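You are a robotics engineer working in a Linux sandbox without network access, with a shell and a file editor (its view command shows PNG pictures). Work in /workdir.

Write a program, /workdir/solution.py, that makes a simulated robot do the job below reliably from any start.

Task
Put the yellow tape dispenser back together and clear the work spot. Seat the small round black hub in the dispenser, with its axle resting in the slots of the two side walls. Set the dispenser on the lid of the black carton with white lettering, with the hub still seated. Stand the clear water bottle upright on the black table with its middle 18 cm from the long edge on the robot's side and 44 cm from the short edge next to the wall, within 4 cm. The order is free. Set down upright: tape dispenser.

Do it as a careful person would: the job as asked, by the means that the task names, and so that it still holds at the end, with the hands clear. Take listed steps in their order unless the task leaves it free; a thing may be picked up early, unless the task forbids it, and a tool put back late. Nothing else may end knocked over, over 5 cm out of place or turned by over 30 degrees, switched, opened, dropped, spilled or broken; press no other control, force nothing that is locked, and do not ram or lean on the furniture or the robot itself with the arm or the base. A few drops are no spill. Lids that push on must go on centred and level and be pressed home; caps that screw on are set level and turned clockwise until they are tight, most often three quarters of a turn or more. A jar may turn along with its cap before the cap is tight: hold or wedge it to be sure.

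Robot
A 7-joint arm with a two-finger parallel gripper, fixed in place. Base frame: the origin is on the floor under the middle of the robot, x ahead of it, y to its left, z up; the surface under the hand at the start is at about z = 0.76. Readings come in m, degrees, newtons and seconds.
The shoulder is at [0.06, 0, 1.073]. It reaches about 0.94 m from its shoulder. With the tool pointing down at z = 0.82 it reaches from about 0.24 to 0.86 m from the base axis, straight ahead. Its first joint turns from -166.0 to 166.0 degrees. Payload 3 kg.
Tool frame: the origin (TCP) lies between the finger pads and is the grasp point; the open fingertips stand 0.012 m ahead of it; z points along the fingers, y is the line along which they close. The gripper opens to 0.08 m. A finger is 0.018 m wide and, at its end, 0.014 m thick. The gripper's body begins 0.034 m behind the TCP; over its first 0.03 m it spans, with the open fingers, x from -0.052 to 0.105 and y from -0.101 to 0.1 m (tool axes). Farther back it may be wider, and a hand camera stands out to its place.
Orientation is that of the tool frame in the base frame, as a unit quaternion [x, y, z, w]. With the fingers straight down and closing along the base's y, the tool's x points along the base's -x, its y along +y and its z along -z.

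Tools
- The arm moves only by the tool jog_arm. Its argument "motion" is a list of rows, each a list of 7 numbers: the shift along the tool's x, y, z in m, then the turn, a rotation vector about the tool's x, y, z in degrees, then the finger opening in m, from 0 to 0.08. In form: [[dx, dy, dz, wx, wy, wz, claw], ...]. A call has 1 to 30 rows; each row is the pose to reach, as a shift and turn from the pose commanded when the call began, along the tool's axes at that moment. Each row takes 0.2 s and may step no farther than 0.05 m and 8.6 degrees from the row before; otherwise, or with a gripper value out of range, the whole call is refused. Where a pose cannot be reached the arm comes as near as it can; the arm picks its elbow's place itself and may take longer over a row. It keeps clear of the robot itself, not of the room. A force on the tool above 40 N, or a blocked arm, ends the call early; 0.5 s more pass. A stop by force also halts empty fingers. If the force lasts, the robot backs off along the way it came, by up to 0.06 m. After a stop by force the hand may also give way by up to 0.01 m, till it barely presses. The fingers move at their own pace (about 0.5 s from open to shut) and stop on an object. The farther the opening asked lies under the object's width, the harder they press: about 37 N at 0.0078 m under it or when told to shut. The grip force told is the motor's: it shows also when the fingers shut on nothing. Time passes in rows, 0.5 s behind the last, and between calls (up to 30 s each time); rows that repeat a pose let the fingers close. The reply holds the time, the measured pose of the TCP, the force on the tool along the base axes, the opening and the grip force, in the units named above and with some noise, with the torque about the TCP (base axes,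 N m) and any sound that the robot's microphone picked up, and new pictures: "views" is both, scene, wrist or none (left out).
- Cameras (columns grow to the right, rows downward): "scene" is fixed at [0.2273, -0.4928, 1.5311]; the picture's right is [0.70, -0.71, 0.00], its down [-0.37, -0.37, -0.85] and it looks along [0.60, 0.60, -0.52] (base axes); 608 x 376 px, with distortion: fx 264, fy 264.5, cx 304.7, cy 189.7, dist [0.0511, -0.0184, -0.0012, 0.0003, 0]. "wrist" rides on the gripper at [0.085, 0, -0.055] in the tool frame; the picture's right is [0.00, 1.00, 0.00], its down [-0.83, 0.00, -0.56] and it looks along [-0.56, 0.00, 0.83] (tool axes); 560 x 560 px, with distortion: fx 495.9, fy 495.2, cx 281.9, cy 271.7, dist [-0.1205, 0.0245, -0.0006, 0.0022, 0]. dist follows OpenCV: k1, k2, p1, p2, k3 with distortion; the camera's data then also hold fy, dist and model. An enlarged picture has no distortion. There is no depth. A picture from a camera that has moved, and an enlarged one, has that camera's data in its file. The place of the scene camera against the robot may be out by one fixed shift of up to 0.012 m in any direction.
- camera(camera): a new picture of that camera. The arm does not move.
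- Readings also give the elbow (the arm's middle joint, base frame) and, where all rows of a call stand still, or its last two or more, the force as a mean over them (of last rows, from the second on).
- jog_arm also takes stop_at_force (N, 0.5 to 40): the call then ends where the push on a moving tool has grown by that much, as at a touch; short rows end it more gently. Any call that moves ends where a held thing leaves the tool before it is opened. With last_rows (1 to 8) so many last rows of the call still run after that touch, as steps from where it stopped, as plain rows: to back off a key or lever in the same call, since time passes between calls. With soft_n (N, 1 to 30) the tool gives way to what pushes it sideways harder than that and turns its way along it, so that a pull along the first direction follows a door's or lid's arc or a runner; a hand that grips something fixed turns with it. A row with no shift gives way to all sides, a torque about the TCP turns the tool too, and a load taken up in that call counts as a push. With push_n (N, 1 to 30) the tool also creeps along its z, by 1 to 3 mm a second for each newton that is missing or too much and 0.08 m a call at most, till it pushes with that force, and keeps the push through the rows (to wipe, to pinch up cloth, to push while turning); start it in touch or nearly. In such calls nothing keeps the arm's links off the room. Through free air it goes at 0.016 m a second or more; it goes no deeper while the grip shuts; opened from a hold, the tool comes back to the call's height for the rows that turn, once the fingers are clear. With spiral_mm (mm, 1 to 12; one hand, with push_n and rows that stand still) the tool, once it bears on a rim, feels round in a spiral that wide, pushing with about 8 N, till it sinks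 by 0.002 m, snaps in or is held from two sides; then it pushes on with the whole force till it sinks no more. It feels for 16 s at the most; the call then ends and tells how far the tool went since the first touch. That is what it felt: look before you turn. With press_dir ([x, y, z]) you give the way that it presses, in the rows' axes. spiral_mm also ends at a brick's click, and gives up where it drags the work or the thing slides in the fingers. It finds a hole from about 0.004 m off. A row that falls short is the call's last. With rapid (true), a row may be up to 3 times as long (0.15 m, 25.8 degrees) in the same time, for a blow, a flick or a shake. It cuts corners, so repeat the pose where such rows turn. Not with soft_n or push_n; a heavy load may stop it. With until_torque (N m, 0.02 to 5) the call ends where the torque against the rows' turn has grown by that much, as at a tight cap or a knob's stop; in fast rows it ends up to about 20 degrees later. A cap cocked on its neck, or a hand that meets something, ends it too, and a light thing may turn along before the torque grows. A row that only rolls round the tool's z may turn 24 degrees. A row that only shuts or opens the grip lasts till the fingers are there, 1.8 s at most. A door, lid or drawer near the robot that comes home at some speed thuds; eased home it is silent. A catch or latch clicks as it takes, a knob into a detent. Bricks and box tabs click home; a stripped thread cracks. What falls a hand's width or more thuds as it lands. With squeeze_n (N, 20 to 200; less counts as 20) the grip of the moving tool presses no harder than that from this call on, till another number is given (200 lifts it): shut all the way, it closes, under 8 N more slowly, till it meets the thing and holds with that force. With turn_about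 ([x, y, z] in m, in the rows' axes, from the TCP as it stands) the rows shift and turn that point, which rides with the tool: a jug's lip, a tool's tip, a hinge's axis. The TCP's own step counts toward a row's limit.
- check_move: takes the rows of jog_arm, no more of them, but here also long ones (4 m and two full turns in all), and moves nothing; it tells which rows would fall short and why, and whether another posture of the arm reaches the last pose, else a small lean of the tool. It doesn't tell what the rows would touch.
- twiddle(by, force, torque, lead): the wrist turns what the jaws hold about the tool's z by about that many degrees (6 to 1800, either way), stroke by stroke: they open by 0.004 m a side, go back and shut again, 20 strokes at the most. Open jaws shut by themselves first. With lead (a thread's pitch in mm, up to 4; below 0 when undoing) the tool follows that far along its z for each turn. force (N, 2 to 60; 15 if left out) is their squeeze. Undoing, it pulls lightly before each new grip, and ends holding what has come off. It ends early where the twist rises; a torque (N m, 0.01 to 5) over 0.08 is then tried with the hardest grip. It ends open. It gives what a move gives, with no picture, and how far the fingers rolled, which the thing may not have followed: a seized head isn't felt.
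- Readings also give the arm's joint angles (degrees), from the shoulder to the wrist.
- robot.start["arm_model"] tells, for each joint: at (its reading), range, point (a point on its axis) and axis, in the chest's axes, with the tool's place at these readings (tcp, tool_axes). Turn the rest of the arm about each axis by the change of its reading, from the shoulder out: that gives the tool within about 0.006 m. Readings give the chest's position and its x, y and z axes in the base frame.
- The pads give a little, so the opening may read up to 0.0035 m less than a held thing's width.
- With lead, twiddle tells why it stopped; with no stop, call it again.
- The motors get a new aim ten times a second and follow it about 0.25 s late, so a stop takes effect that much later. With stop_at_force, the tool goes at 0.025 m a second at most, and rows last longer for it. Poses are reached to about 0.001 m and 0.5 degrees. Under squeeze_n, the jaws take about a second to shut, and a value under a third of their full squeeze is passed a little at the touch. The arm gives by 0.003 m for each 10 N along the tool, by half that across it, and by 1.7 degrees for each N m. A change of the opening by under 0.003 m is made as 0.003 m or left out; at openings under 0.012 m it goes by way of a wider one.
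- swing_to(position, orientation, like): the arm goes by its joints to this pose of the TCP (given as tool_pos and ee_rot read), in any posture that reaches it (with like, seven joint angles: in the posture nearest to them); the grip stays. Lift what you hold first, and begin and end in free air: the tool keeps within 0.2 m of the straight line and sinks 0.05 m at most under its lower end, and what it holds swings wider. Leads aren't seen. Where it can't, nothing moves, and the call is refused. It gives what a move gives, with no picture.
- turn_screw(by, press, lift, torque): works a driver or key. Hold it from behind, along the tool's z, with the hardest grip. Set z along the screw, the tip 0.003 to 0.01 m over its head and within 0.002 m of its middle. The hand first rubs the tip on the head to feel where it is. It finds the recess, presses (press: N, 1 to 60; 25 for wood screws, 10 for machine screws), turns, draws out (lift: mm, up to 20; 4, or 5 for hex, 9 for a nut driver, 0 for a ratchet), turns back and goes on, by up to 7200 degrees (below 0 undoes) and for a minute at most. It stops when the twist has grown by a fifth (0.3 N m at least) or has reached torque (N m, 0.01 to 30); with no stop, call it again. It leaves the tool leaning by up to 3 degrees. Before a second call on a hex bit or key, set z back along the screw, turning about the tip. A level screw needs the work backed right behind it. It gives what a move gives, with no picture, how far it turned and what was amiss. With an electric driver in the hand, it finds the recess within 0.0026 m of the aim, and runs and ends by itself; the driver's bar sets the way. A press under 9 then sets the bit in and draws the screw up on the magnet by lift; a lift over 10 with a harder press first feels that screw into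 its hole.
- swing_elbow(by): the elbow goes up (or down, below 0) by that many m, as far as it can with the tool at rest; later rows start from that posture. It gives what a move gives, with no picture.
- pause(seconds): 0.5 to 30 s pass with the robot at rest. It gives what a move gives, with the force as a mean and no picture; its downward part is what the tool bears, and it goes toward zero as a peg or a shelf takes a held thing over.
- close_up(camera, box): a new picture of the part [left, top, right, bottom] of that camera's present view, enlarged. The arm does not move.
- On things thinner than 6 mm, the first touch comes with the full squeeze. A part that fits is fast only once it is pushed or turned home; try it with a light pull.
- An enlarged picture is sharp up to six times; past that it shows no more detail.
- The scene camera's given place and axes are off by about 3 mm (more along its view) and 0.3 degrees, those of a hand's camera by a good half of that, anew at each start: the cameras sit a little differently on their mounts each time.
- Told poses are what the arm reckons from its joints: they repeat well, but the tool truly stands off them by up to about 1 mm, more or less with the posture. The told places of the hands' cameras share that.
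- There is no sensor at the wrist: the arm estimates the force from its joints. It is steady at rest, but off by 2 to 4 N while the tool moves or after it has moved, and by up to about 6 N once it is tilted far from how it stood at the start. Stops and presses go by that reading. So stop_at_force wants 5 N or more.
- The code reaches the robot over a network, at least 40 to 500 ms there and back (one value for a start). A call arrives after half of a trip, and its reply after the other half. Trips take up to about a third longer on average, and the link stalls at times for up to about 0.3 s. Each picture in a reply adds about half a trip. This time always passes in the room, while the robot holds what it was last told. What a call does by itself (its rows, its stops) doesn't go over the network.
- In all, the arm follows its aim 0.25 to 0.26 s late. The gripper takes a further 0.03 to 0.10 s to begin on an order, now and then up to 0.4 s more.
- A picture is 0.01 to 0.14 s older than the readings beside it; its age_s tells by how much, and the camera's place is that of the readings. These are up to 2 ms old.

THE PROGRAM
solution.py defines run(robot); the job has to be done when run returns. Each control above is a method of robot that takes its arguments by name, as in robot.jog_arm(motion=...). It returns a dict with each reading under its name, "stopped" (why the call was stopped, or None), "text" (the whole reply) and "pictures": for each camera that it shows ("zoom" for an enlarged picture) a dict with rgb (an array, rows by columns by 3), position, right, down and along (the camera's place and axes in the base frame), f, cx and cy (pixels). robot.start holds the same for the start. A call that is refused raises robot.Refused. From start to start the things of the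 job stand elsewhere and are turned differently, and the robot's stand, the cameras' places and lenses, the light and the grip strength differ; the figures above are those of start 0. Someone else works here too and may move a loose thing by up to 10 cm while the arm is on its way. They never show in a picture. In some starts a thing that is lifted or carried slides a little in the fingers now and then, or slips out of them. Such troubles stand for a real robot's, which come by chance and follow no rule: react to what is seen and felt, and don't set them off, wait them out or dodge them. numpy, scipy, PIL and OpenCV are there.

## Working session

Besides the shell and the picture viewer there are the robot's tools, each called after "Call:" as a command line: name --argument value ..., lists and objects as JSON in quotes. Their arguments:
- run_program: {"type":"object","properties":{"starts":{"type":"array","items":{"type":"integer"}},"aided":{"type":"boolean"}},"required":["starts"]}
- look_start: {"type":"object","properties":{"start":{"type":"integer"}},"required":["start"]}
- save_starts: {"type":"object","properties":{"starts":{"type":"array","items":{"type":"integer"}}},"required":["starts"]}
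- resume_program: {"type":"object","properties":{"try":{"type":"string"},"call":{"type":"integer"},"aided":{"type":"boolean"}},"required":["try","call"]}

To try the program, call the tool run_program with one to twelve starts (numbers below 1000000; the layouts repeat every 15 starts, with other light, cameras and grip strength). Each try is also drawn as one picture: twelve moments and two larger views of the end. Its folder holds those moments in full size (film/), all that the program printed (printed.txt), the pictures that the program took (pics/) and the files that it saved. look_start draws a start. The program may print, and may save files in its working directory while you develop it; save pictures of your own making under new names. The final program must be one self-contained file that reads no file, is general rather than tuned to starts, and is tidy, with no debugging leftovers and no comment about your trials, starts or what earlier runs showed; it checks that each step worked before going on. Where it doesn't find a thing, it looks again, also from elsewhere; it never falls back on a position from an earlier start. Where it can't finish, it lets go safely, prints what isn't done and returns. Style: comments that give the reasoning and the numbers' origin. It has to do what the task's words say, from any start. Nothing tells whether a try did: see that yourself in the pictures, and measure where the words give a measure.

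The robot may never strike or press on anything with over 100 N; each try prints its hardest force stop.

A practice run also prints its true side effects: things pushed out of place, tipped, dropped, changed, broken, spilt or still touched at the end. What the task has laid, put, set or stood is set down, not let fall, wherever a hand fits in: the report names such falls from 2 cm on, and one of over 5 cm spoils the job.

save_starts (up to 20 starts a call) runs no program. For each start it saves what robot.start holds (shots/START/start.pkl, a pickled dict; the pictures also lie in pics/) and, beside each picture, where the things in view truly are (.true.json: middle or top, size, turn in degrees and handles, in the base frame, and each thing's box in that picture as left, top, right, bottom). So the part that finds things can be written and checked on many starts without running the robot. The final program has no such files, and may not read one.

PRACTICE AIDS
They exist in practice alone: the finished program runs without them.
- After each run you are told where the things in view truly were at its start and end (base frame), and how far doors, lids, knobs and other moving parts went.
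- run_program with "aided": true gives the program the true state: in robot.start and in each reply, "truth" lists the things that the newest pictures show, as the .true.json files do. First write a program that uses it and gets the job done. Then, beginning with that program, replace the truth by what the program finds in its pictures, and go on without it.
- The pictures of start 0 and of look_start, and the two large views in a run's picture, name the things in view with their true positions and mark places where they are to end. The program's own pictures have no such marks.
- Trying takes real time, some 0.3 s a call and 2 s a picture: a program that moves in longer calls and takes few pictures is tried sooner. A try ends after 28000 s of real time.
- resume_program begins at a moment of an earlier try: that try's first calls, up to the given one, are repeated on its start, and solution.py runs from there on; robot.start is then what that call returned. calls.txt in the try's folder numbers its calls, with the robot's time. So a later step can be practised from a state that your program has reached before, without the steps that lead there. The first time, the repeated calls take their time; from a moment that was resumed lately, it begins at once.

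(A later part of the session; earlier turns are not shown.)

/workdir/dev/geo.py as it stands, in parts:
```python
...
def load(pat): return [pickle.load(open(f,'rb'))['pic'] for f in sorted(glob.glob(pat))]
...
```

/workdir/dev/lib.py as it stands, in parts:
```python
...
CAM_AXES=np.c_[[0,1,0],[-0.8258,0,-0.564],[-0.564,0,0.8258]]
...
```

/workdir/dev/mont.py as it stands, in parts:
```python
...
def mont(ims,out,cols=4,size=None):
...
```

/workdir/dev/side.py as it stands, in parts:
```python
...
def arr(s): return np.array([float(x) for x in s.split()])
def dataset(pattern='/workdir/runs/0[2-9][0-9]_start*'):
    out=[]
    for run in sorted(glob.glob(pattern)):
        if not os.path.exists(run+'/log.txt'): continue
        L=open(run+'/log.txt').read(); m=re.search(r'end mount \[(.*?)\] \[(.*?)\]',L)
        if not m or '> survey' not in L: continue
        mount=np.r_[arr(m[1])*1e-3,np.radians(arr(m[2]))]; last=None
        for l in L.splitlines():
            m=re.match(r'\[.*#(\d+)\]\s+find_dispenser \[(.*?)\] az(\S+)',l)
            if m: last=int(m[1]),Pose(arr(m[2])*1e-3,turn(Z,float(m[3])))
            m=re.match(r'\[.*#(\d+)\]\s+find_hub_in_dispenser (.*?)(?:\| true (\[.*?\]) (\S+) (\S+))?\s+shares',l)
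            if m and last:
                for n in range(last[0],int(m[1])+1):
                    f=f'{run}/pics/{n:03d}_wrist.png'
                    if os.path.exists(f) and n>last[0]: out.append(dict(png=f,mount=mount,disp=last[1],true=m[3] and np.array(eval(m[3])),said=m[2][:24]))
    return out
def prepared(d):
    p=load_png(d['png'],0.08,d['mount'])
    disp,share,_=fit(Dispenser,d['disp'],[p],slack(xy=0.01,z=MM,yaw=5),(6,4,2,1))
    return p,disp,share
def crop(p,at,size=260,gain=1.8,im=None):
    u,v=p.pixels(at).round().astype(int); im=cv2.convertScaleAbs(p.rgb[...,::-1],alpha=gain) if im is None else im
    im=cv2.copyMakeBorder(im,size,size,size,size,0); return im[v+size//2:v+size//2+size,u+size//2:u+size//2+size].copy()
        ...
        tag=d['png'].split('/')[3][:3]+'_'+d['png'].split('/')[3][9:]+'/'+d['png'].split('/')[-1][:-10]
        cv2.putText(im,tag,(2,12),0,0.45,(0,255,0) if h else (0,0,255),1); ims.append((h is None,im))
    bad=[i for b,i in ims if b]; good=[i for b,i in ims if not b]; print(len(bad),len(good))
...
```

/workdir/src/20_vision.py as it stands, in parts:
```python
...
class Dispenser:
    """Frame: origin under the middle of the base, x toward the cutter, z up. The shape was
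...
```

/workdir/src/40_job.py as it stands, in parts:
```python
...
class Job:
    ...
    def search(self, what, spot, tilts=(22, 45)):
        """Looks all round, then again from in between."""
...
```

```bash
cd /workdir; cat dev/lib.py; cat dev/plan.py; cat dev/mk.sh; cat dev/mont.py; nproc; free -g
```

```text
import glob,json,pickle,time,sys,os
for _f in sorted(glob.glob('/workdir/src/*.py')): exec(compile(open(_f).read(),_f,'exec'))
from mont import mont
CAM_AXES=np.c_[[0,1,0],[-0.8258,0,-0.564],[-0.564,0,0.8258]]
def load_png(png,gap=0.08,mount=np.zeros(6)):
    d=json.load(open(png[:-4]+'.json')); d={k:(np.array(v,float) if isinstance(v,list) else v) for k,v in d.items()}
    d['rgb']=cv2.imread(png)[...,::-1]; A=np.c_[d['right'],d['down'],d['along']]@CAM_AXES.T; A=Rotation.from_matrix(A).as_matrix()
    return Picture(d,Pose(d['position']-A@[0.085,0,-0.055],A),gap,mount)
def load_run(run): return [load_png(f) for f in sorted(glob.glob(f'{run}/pics/*_wrist.png'))]
def load_pkl(f,gap=0.08,mount=np.zeros(6)):
    d=pickle.load(open(f,'rb')); return Picture(d['pic'],Pose(d['p'],d['R']),gap,mount)
def draw(pic,model=None,pose=None,gain=1.0,reach=1.0):
    im=cv2.convertScaleAbs(pic.rgb[...,::-1],alpha=gain); im[pic.hidden>0]//=2
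    if pose is not None:
        P,N=outline(model,pose,pic); way,found,seen=pic.edges(model,P,N,reach*MM); ok=found&(abs(way)<1.3*(0.3*MM+pic.pixel_size(P)))
        for (u,v),o,f in zip(pic.pixels(P),ok,found): cv2.circle(im,(int(u+.5),int(v+.5)),1,(0,255,0) if o else (0,0,255) if f else (255,80,0),-1)
    return im
def show(p): return None if p is None else (np.round(p.at,4).tolist(),round(bearing(p.x),1),round(angle(p.z,Z),1))
from lib import *
import functools
DISP={0:(.795,-.095,171),1:(.843,.099,-83),2:(.948,-.049,-7),3:(.648,-.637,-58),4:(.891,-.069,-114),5:(.876,.024,-16),6:(.873,.135,-180),7:(.894,.193,-5),8:(.85,.151,-13),9:(.909,-.08,-19),10:(.896,.192,115),11:(.521,-.618,57),12:(.898,-.059,-123),13:(.843,.169,-172),14:(.877,.022,176)}
HUB={0:(.565,-.065),1:(.565,-.115),2:(.565,-.165),3:(.354,-.445),4:(.615,-.065),5:(.565,-.015),6:(.565,-.165),7:(.615,-.015),8:(.565,-.115),9:(.565,-.165),10:(.565,-.115),11:(.389,-.481),12:(.615,-.065),13:(.565,-.015),14:(.565,-.015)}
def world(k):
    A=turn(Z,-45 if k in (3,11) else 0); return Pose(np.r_[HUB[k],0]-A@[.565,-.065,0],A)
class Stub:
    start=pickle.load(open('/workdir/shots/0/start.pkl','rb'))
    class Refused(Exception): pass
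@functools.lru_cache(None)
def bare0():
    return bare_ground(load_run('/workdir/runs/013_start15')[:6])
def make(k):
    W=world(k); j=Job(Stub); r=j.room
    j.edge=W@Pose([.225,0,.76]); j.wall_end=.6355; r.put('wall',W@Pose([.225,.6355+1.05,3]),half=(9,1)); b=W([.406,.453,0])
    r.put("bucket", Pose(np.r_[b[:2], BUCKET_RIM + 0.015]), radius=BUCKET_RADIUS + 0.005); r.put("knob", Pose(np.r_[b[:2], BUCKET_TOP]), radius=0.03)
    j.lid=W@Pose([.719,.546,1.034]); r.put('carton',j.lid,half=Lid.HALF); j.bottle_goal=W([.405,.1955,.76])
    x,y,a=DISP[k]; j.keep("dispenser", Pose([x,y,.76],turn(Z,a-90))); j.keep("hub", W@Pose([.565,-.065,.7812],turn(heading(120),12.8))); j.keep("bottle", W@Pose([.722,.361,.992]))
    j.bare=map_coordinates(bare0(),np.moveaxis((W.local(GROUND)-GROUND[0,0])[...,:2]/CELL,-1,0),order=1)
    return j
#!/bin/bash
# dev/mk.sh < snippet : debug build plus an own run()
cd /workdir; cat src/*.py dev/debug.py - > solution.py; python3 -m py_compile solution.py
import sys,cv2,numpy as np
def mont(ims,out,cols=4,size=None):
    ims=[cv2.imread(i) if isinstance(i,str) else i for i in ims]
    if size: ims=[cv2.resize(i,(size,int(size*i.shape[0]/i.shape[1])),interpolation=cv2.INTER_AREA if size<i.shape[1] else cv2.INTER_CUBIC) for i in ims]
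    h=max(i.shape[0] for i in ims); w=max(i.shape[1] for i in ims)
    rows=(len(ims)+cols-1)//cols
    M=np.zeros((rows*h,min(cols,len(ims))*w,3),np.uint8)
    for k,i in enumerate(ims):
        if i.ndim==2: i=cv2.cvtColor(i,cv2.COLOR_GRAY2BGR)
        M[k//cols*h:k//cols*h+i.shape[0],k%cols*w:k%cols*w+i.shape[1]]=i
    cv2.imwrite(out,M)
if __name__=='__main__':
    mont(sys.argv[4:],sys.argv[1],int(sys.argv[2]),int(sys.argv[3]))
2
               total        used        free      shared  buff/cache   available
Mem:               3           0           3           0           0           3
Swap:              0           0           0
```

```bash
cd /workdir; ls runs/040_start63/pics | grep png | sed -n 20,60p | tr '\n' ' '; sed -n 30,42p runs/040_start63/log.txt | cut -c1-200; sed -n 110,128p runs/040_start63/calls.txt | cut -c1-150; df -h /workdir | tail -1; du -sh runs
```

```text
056_wrist.png 059_wrist.png 1000_wrist.png 1003_wrist.png 1006_wrist.png 1009_wrist.png 1012_wrist.png 1014_wrist.png 1018_wrist.png 101_wrist.png 1022_wrist.png 1024_wrist.png 1026_wrist.png 1028_wrist.png 1031_wrist.png 1034_wrist.png 1037_wrist.png 1039_wrist.png 103_wrist.png 1041_wrist.png 1043_wrist.png 1046_wrist.png 1050_wrist.png 1053_wrist.png 1057_wrist.png 1062_wrist.png 1066_wrist.png 1069_wrist.png 1071_wrist.png 1074_wrist.png 1077_wrist.png 1080_wrist.png 1082_wrist.png 1084_wrist.png 1086_wrist.png 1088_wrist.png 1092_wrist.png 1094_wrist.png 1096_wrist.png 1098_wrist.png 109_wrist.png [ 172.6 #108]   refit Dispenser [ 182.4 -588.9  760. ] az102.3 zt0.0@-104 shares[0.99]
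[ 172.6 #108]   aim_at_slots [ 186.5 -622.2  837.6] az-167.3 zt147.9@13 | true [0.183, -0.588, 0.811] -168.0 0  shares[0.94]
[ 180.0 #111]    stopped: stopped in row 21: the force on the tool changed by as much as was asked; the commanded pose now lies on the r [0.6, 0.3, 0.6] 0.0737
[ 181.2 #112]   feel True  | q[ -95   37   11  103   34   51 -122] gap 0.0737 F[0.8 0.5 0.5] z 0.8388
[ 185.0 #115]   seat_hub None  
[ 190.4 #118]   find_dispenser [ 181.7 -588.5  760.9] az101.8 zt0.0@111 | true [0.182, -0.589, 0.811] -168.0 0  shares[1.0, 0.62, 0.24]
[ 200.8 #123]   find_hub_in_dispenser None | true [0.189, -0.621, 0.833] -78.0 90  shares[0.85, 0.53, 0.86, 0.6]
[ 419.2 #245] !! SETBACK the hub is not to be seen shares[0.18, 0.16, 0.17, 0.21, 0.21, 0.18]
[ 419.2 #245] > recover
[ 419.2 #245]   recover None  
[ 424.4 #248]   find_dispenser [ 181.6 -588.7  760.7] az101.8 zt0.0@-22 | true [0.182, -0.589, 0.811] -168.0 0  shares[0.57, 0.41, 0.96, 0.14]
[ 434.7 #253]   find_hub_in_dispenser None | true [0.189, -0.621, 0.833] -78.0 90  shares[0.83, 0.3, 0.85, 0.5]
[ 680.7 #389] !! SETBACK the hub is not to be seen shares[0.2, 0.26, 0.18, 0.24, 0.25, 0.2]
110 175.0 s pause
111 180.0 s jog_arm
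112 181.2 s pause
113 182.4 s jog_arm
114 183.8 s jog_arm
115 185.0 s jog_arm
116 187.3 s swing_to
117 189.5 s swing_to
118 190.4 s jog_arm
119 193.4 s swing_to
120 194.2 s jog_arm
121 197.2 s swing_to
122 199.9 s swing_to
123 200.8 s jog_arm
124 203.8 s swing_to
125 204.6 s jog_arm
126 206.8 s swing_to
127 208.2 s swing_to
128 209.1 s jog_arm
/dev/vda        252G  3.3G   78G   4% /
1.8G	runs
```

```bash
cd /workdir; ls runs/040_start63/pics | grep png | sort -n | sed -n 28,48p | tr '\n' ' '; python3 - <<'E'
import re
L=open('/workdir/runs/040_start63/log.txt').read()
for l in L.splitlines()[:45]:
    m=re.match(r'\[.*#(\d+)\]\s+find_hub_in_dispenser (.*?)(?:\| true (\[.*?\]) (\S+) (\S+))?\s+shares',l)
    if m: print(m.groups())
    m=re.match(r'\[.*#(\d+)\]\s+find_dispenser \[(.*?)\] az(\S+)',l)
    if m: print(m.groups())
print(re.search(r'end mount \[(.*?)\] \[(.*?)\]',L))
E
for r in runs/0[2-4]*_start*; do echo $r $(grep -c "end mount" $r/log.txt) $(grep -c "find_hub_in_disp" $r/log.txt) $(ls $r/pics | wc -l); done 2>/dev/null
```

```text
145_wrist.png 147_wrist.png 151_wrist.png 153_wrist.png 156_wrist.png 159_wrist.png 162_wrist.png 165_wrist.png 167_wrist.png 169_wrist.png 173_wrist.png 177_wrist.png 179_wrist.png 183_wrist.png 185_wrist.png 187_wrist.png 192_wrist.png 194_wrist.png 196_wrist.png 198_wrist.png 201_wrist.png ('38', ' 647.7 -637.6  759.8', '-148.2')
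('81', ' 182.2 -588.2  760.2', '102.3')
('118', ' 181.7 -588.5  760.9', '101.8')
('123', 'None ', '[0.189, -0.621, 0.833]', '-78.0', '90')
('248', ' 181.6 -588.7  760.7', '101.8')
('253', 'None ', '[0.189, -0.621, 0.833]', '-78.0', '90')
('391', ' 181.6 -588.9  760.7', '101.8')
<re.Match object; span=(8512, 8561), match='end mount [-1.37  0.05 -1.45] [-0.27 -0.3  -0.25]>
runs/020_start36 0 0 12
runs/021_start36 0 0 86
runs/022_start45 1 0 66
runs/022_start46 1 0 56
runs/022_start47 1 0 160
runs/022_start48 1 0 86
runs/022_start49 1 0 74
runs/022_start50 1 0 74
runs/022_start51 1 0 74
runs/022_start52 1 0 84
runs/023_start46 0 0 2
runs/024_start50 0 0 2
runs/025_start47 0 0 2
runs/026_start49 0 0 2
runs/027_start45 0 0 2
runs/028_start48 0 0 2
runs/029_start46 0 0 2
runs/030_start52 0 0 2
runs/031_start52 0 0 16
runs/032_start46 0 2 38
runs/033_start46 0 6 656
runs/034_start53 1 2 76
runs/034_start54 1 2 76
runs/034_start55 1 1 1068
runs/034_start56 1 2 78
runs/034_start57 1 2 74
runs/034_start58 1 2 86
runs/034_start59 1 2 74
runs/034_start61 1 2 76
runs/035_start55 0 0 18
runs/036_start55 0 0 12
runs/037_start53 0 0 42
runs/038_start53 0 0 42
runs/039_start55 0 0 2
runs/040_start51 1 2 74
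runs/040_start52 1 2 74
runs/040_start55 1 2 74
runs/040_start62 1 0 152
runs/040_start63 1 11 1020
runs/040_start64 1 2 74
runs/040_start65 1 4 254
runs/040_start66 1 7 326
runs/040_start67 1 4 104
runs/040_start68 1 2 76
runs/040_start69 1 2 74
runs/040_start70 1 2 82
```

```bash
cd /workdir; ls runs/040_start63/pics | grep png | sort -n | head -34 | tr '\n' ' '; echo;  ls runs/040_start51/pics | grep png | sort -n | tr '\n' ' '; grep -n "find_disp\|find_hub_in" runs/040_start51/log.txt | cut -c1-100; tail -3 runs/040_start51/calls.txt; tail -2 runs/040_start51/log.txt
```

```text
000_scene.png 000_wrist.png 003_wrist.png 006_wrist.png 008_wrist.png 011_wrist.png 013_wrist.png 017_wrist.png 021_wrist.png 023_wrist.png 026_wrist.png 030_wrist.png 034_wrist.png 036_wrist.png 039_wrist.png 041_wrist.png 044_wrist.png 048_wrist.png 050_wrist.png 056_wrist.png 059_wrist.png 101_wrist.png 103_wrist.png 109_wrist.png 112_wrist.png 131_wrist.png 133_wrist.png 145_wrist.png 147_wrist.png 151_wrist.png 153_wrist.png 156_wrist.png 159_wrist.png 162_wrist.png 
000_scene.png 000_wrist.png 003_wrist.png 006_wrist.png 008_wrist.png 011_wrist.png 013_wrist.png 016_wrist.png 018_wrist.png 021_wrist.png 023_wrist.png 027_wrist.png 030_wrist.png 032_wrist.png 035_wrist.png 037_wrist.png 041_wrist.png 045_wrist.png 051_wrist.png 054_wrist.png 086_wrist.png 088_wrist.png 094_wrist.png 096_wrist.png 115_wrist.png 117_wrist.png 135_wrist.png 137_wrist.png 141_wrist.png 147_wrist.png 149_wrist.png 180_wrist.png 183_wrist.png 185_wrist.png 189_wrist.png 191_wrist.png 219_wrist.png 7:[  60.3 #33]   find_dispenser [872.8 133.  760.6] az90.0 zt0.0@-131 | true [0.873, 0.135, 0.811] -
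18:[ 121.5 #68]   find_dispenser [ 532.6 -367.3  760.2] az142.2 zt0.0@176 | true [0.534, -0.367, 0.8
34:[ 190.6 #110]   find_dispenser [ 532.4 -367.7  760.2] az141.7 zt0.0@-173 | true [0.534, -0.367, 0
35:[ 194.7 #112]   find_hub_in_dispenser [-33.1  -1.5  73.6] az90.0 zt90.6@90 | true [0.56, -0.386, 
49:[ 262.9 #150]   find_dispenser [ 720.2  444.  1034.5] az179.6 zt0.0@32 | true [0.72, 0.446, 1.085
50:[ 266.0 #152]   find_hub_in_dispenser [-33.3   1.   75.7] az90.2 zt90.4@90 | true [0.754, 0.447, 
183 314.9 s jog_arm
184 317.1 s swing_to
185 318.1 s jog_arm
[ 318.1 #185]   find_bottle [399.3 101.8 992. ] az-0.0 zt0.0@126 | true [0.398, 0.102, 0.878] 53.0 0  shares[0.92]
[ 318.1 #185] end mount [ 0.76 -0.15 -4.63] [ 0.02 -0.06  0.02] goal [0.4  0.1  0.76]
```

```bash
cd /workdir/dev; python3 - <<'E'
s=open('side.py').read()
s=s.replace('''        mount=np.r_''','''        pics=by_call(run)
        mount=np.r_''')
s=s.replace('''                    f=f'{run}/pics/{n:03d}_wrist.png'
                    if os.path.exists(f) and n>last[0]:''','''                    f=pics.get(n)
                    if f and n>last[0]:''')
s=s.replace('''def dataset(''','''def by_call(run):
    fs=sorted(glob.glob(run+'/pics/*_wrist.json'),key=lambda f:int(f.split('/')[-1].split('_')[0]))[1:]
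    T=[(int(l.split()[0]),np.array(eval(l[l.index('p[')+1:l.index(']')+1]))) for l in open(run+'/trace.txt')]
    kind={int(l.split()[0]):l.split()[3] for l in open(run+'/calls.txt') if l[0].isdigit() or l.strip()[0].isdigit()}
    out={}; k=0
    for f in fs:
        d=json.load(open(f)); A=np.c_[d['right'],d['down'],d['along']]@CAM_AXES.T; at=np.array(d['position'])-A@[0.085,0,-0.055]
        for i in range(k,len(T)):
            if np.linalg.norm(T[i][1]-at)<0.004 and kind.get(T[i][0])=='jog_arm': out[T[i][0]]=f[:-5]+'.png'; k=i+1; break
    return out
def dataset(''')
s=s.replace("cv2.putText(im,","im=np.ascontiguousarray(im); cv2.putText(im,")
s=s.replace("pattern='/workdir/runs/0[2-9][0-9]_start*'","pattern='/workdir/runs/0[3-9][0-9]_start*'")
open('side.py','w').write(s)
E
time OMP_NUM_THREADS=1 python3 side.py
```

```text
78
37 41
real	0m11.142s
user	0m8.544s
sys	0m1.241s
```

View /tmp/side.png

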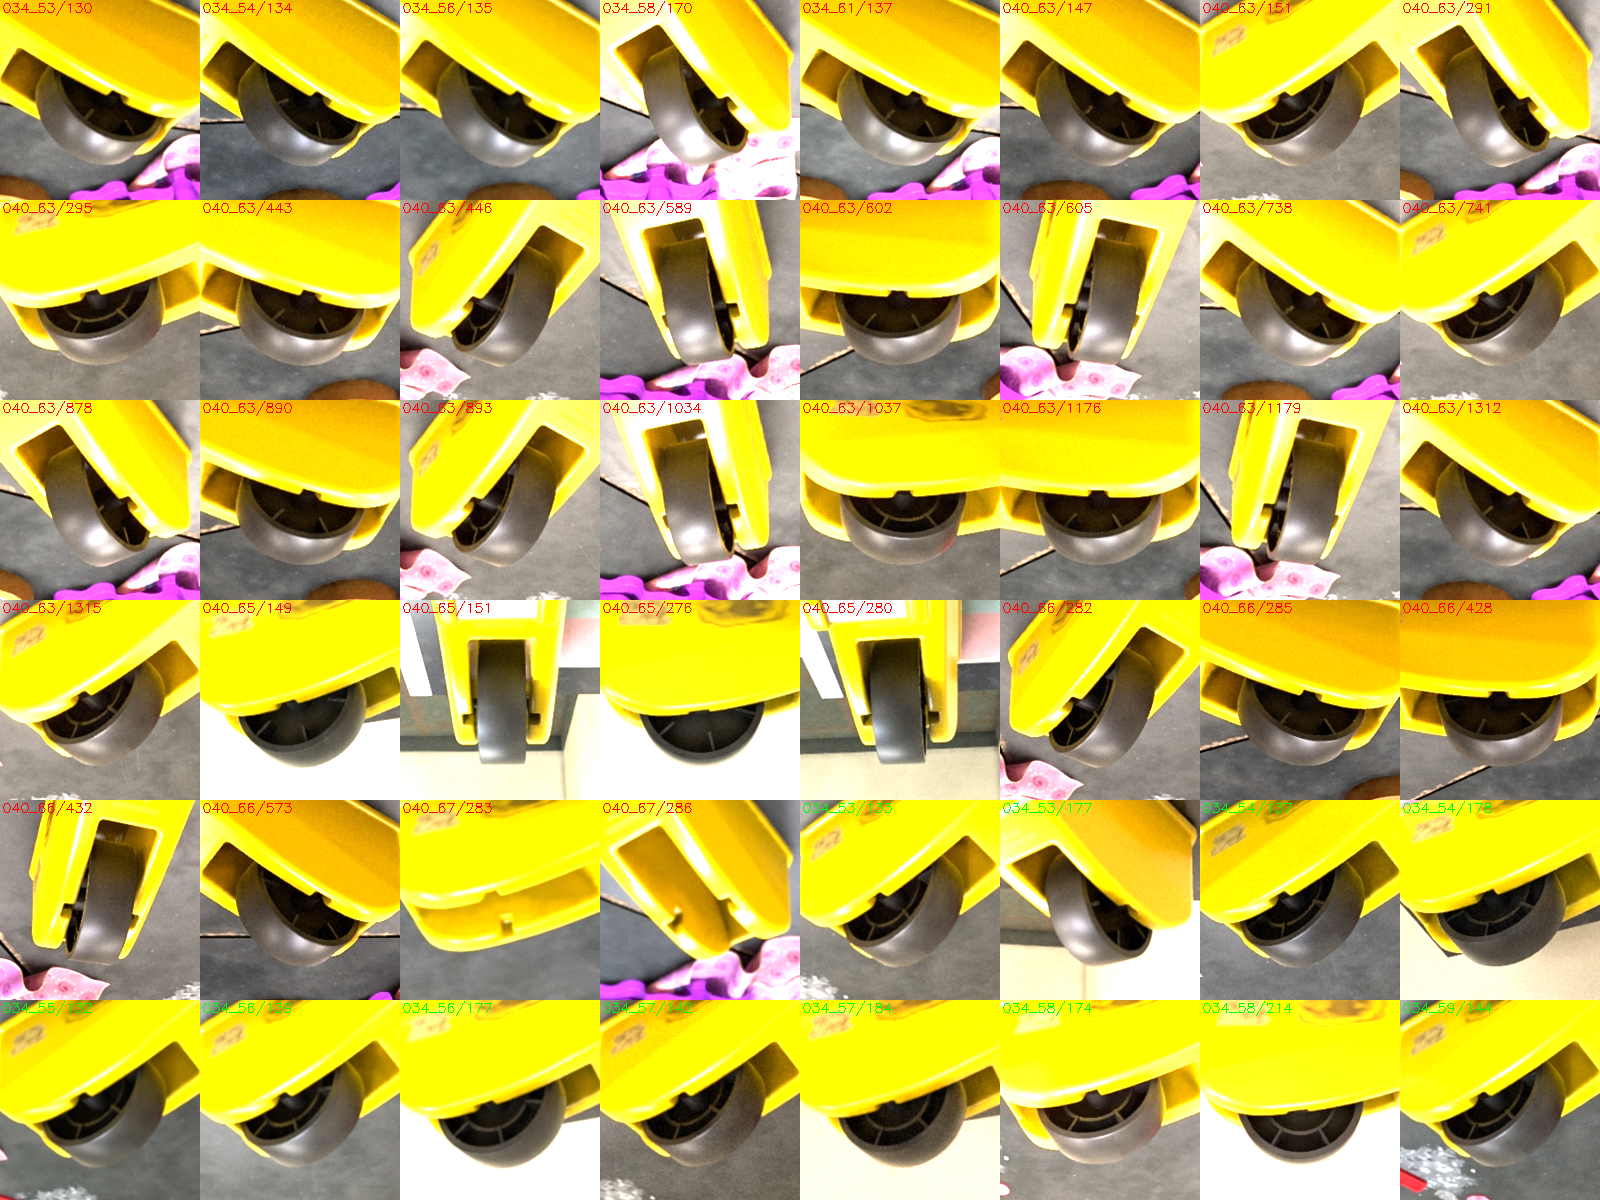

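```bash
cd /workdir/dev; cat > t7.py <<'E'
from side import *
D=dataset(); pickle.dump([(d['png'],d['mount'],d['disp'].at,d['disp'].axes,d['true']) for d in D],open('/tmp/sideD.pkl','wb'))
ims=[]
for d in D:
    if any(d['png'].endswith(t) for t in ('040_start63/pics/1037_wrist.png','040_start63/pics/1176_wrist.png','040_start65/pics/149_wrist.png','034_start58/pics/214_wrist.png','034_start53/pics/130_wrist.png','034_start53/pics/133_wrist.png')):
        p,disp,share=prepared(d); im=(255*(p.rgb[...,::-1]/120).clip(0,1)**0.7).astype(np.uint8)
        ims.append(cv2.resize(crop(p,disp(Dispenser.SEAT+[0,0,0.015]),170,im=im),None,fx=3,fy=3,interpolation=cv2.INTER_CUBIC))
mont(ims,'/tmp/a.png',3)
E
OMP_NUM_THREADS=1 python3 t7.py
```

```text
(no output)
```

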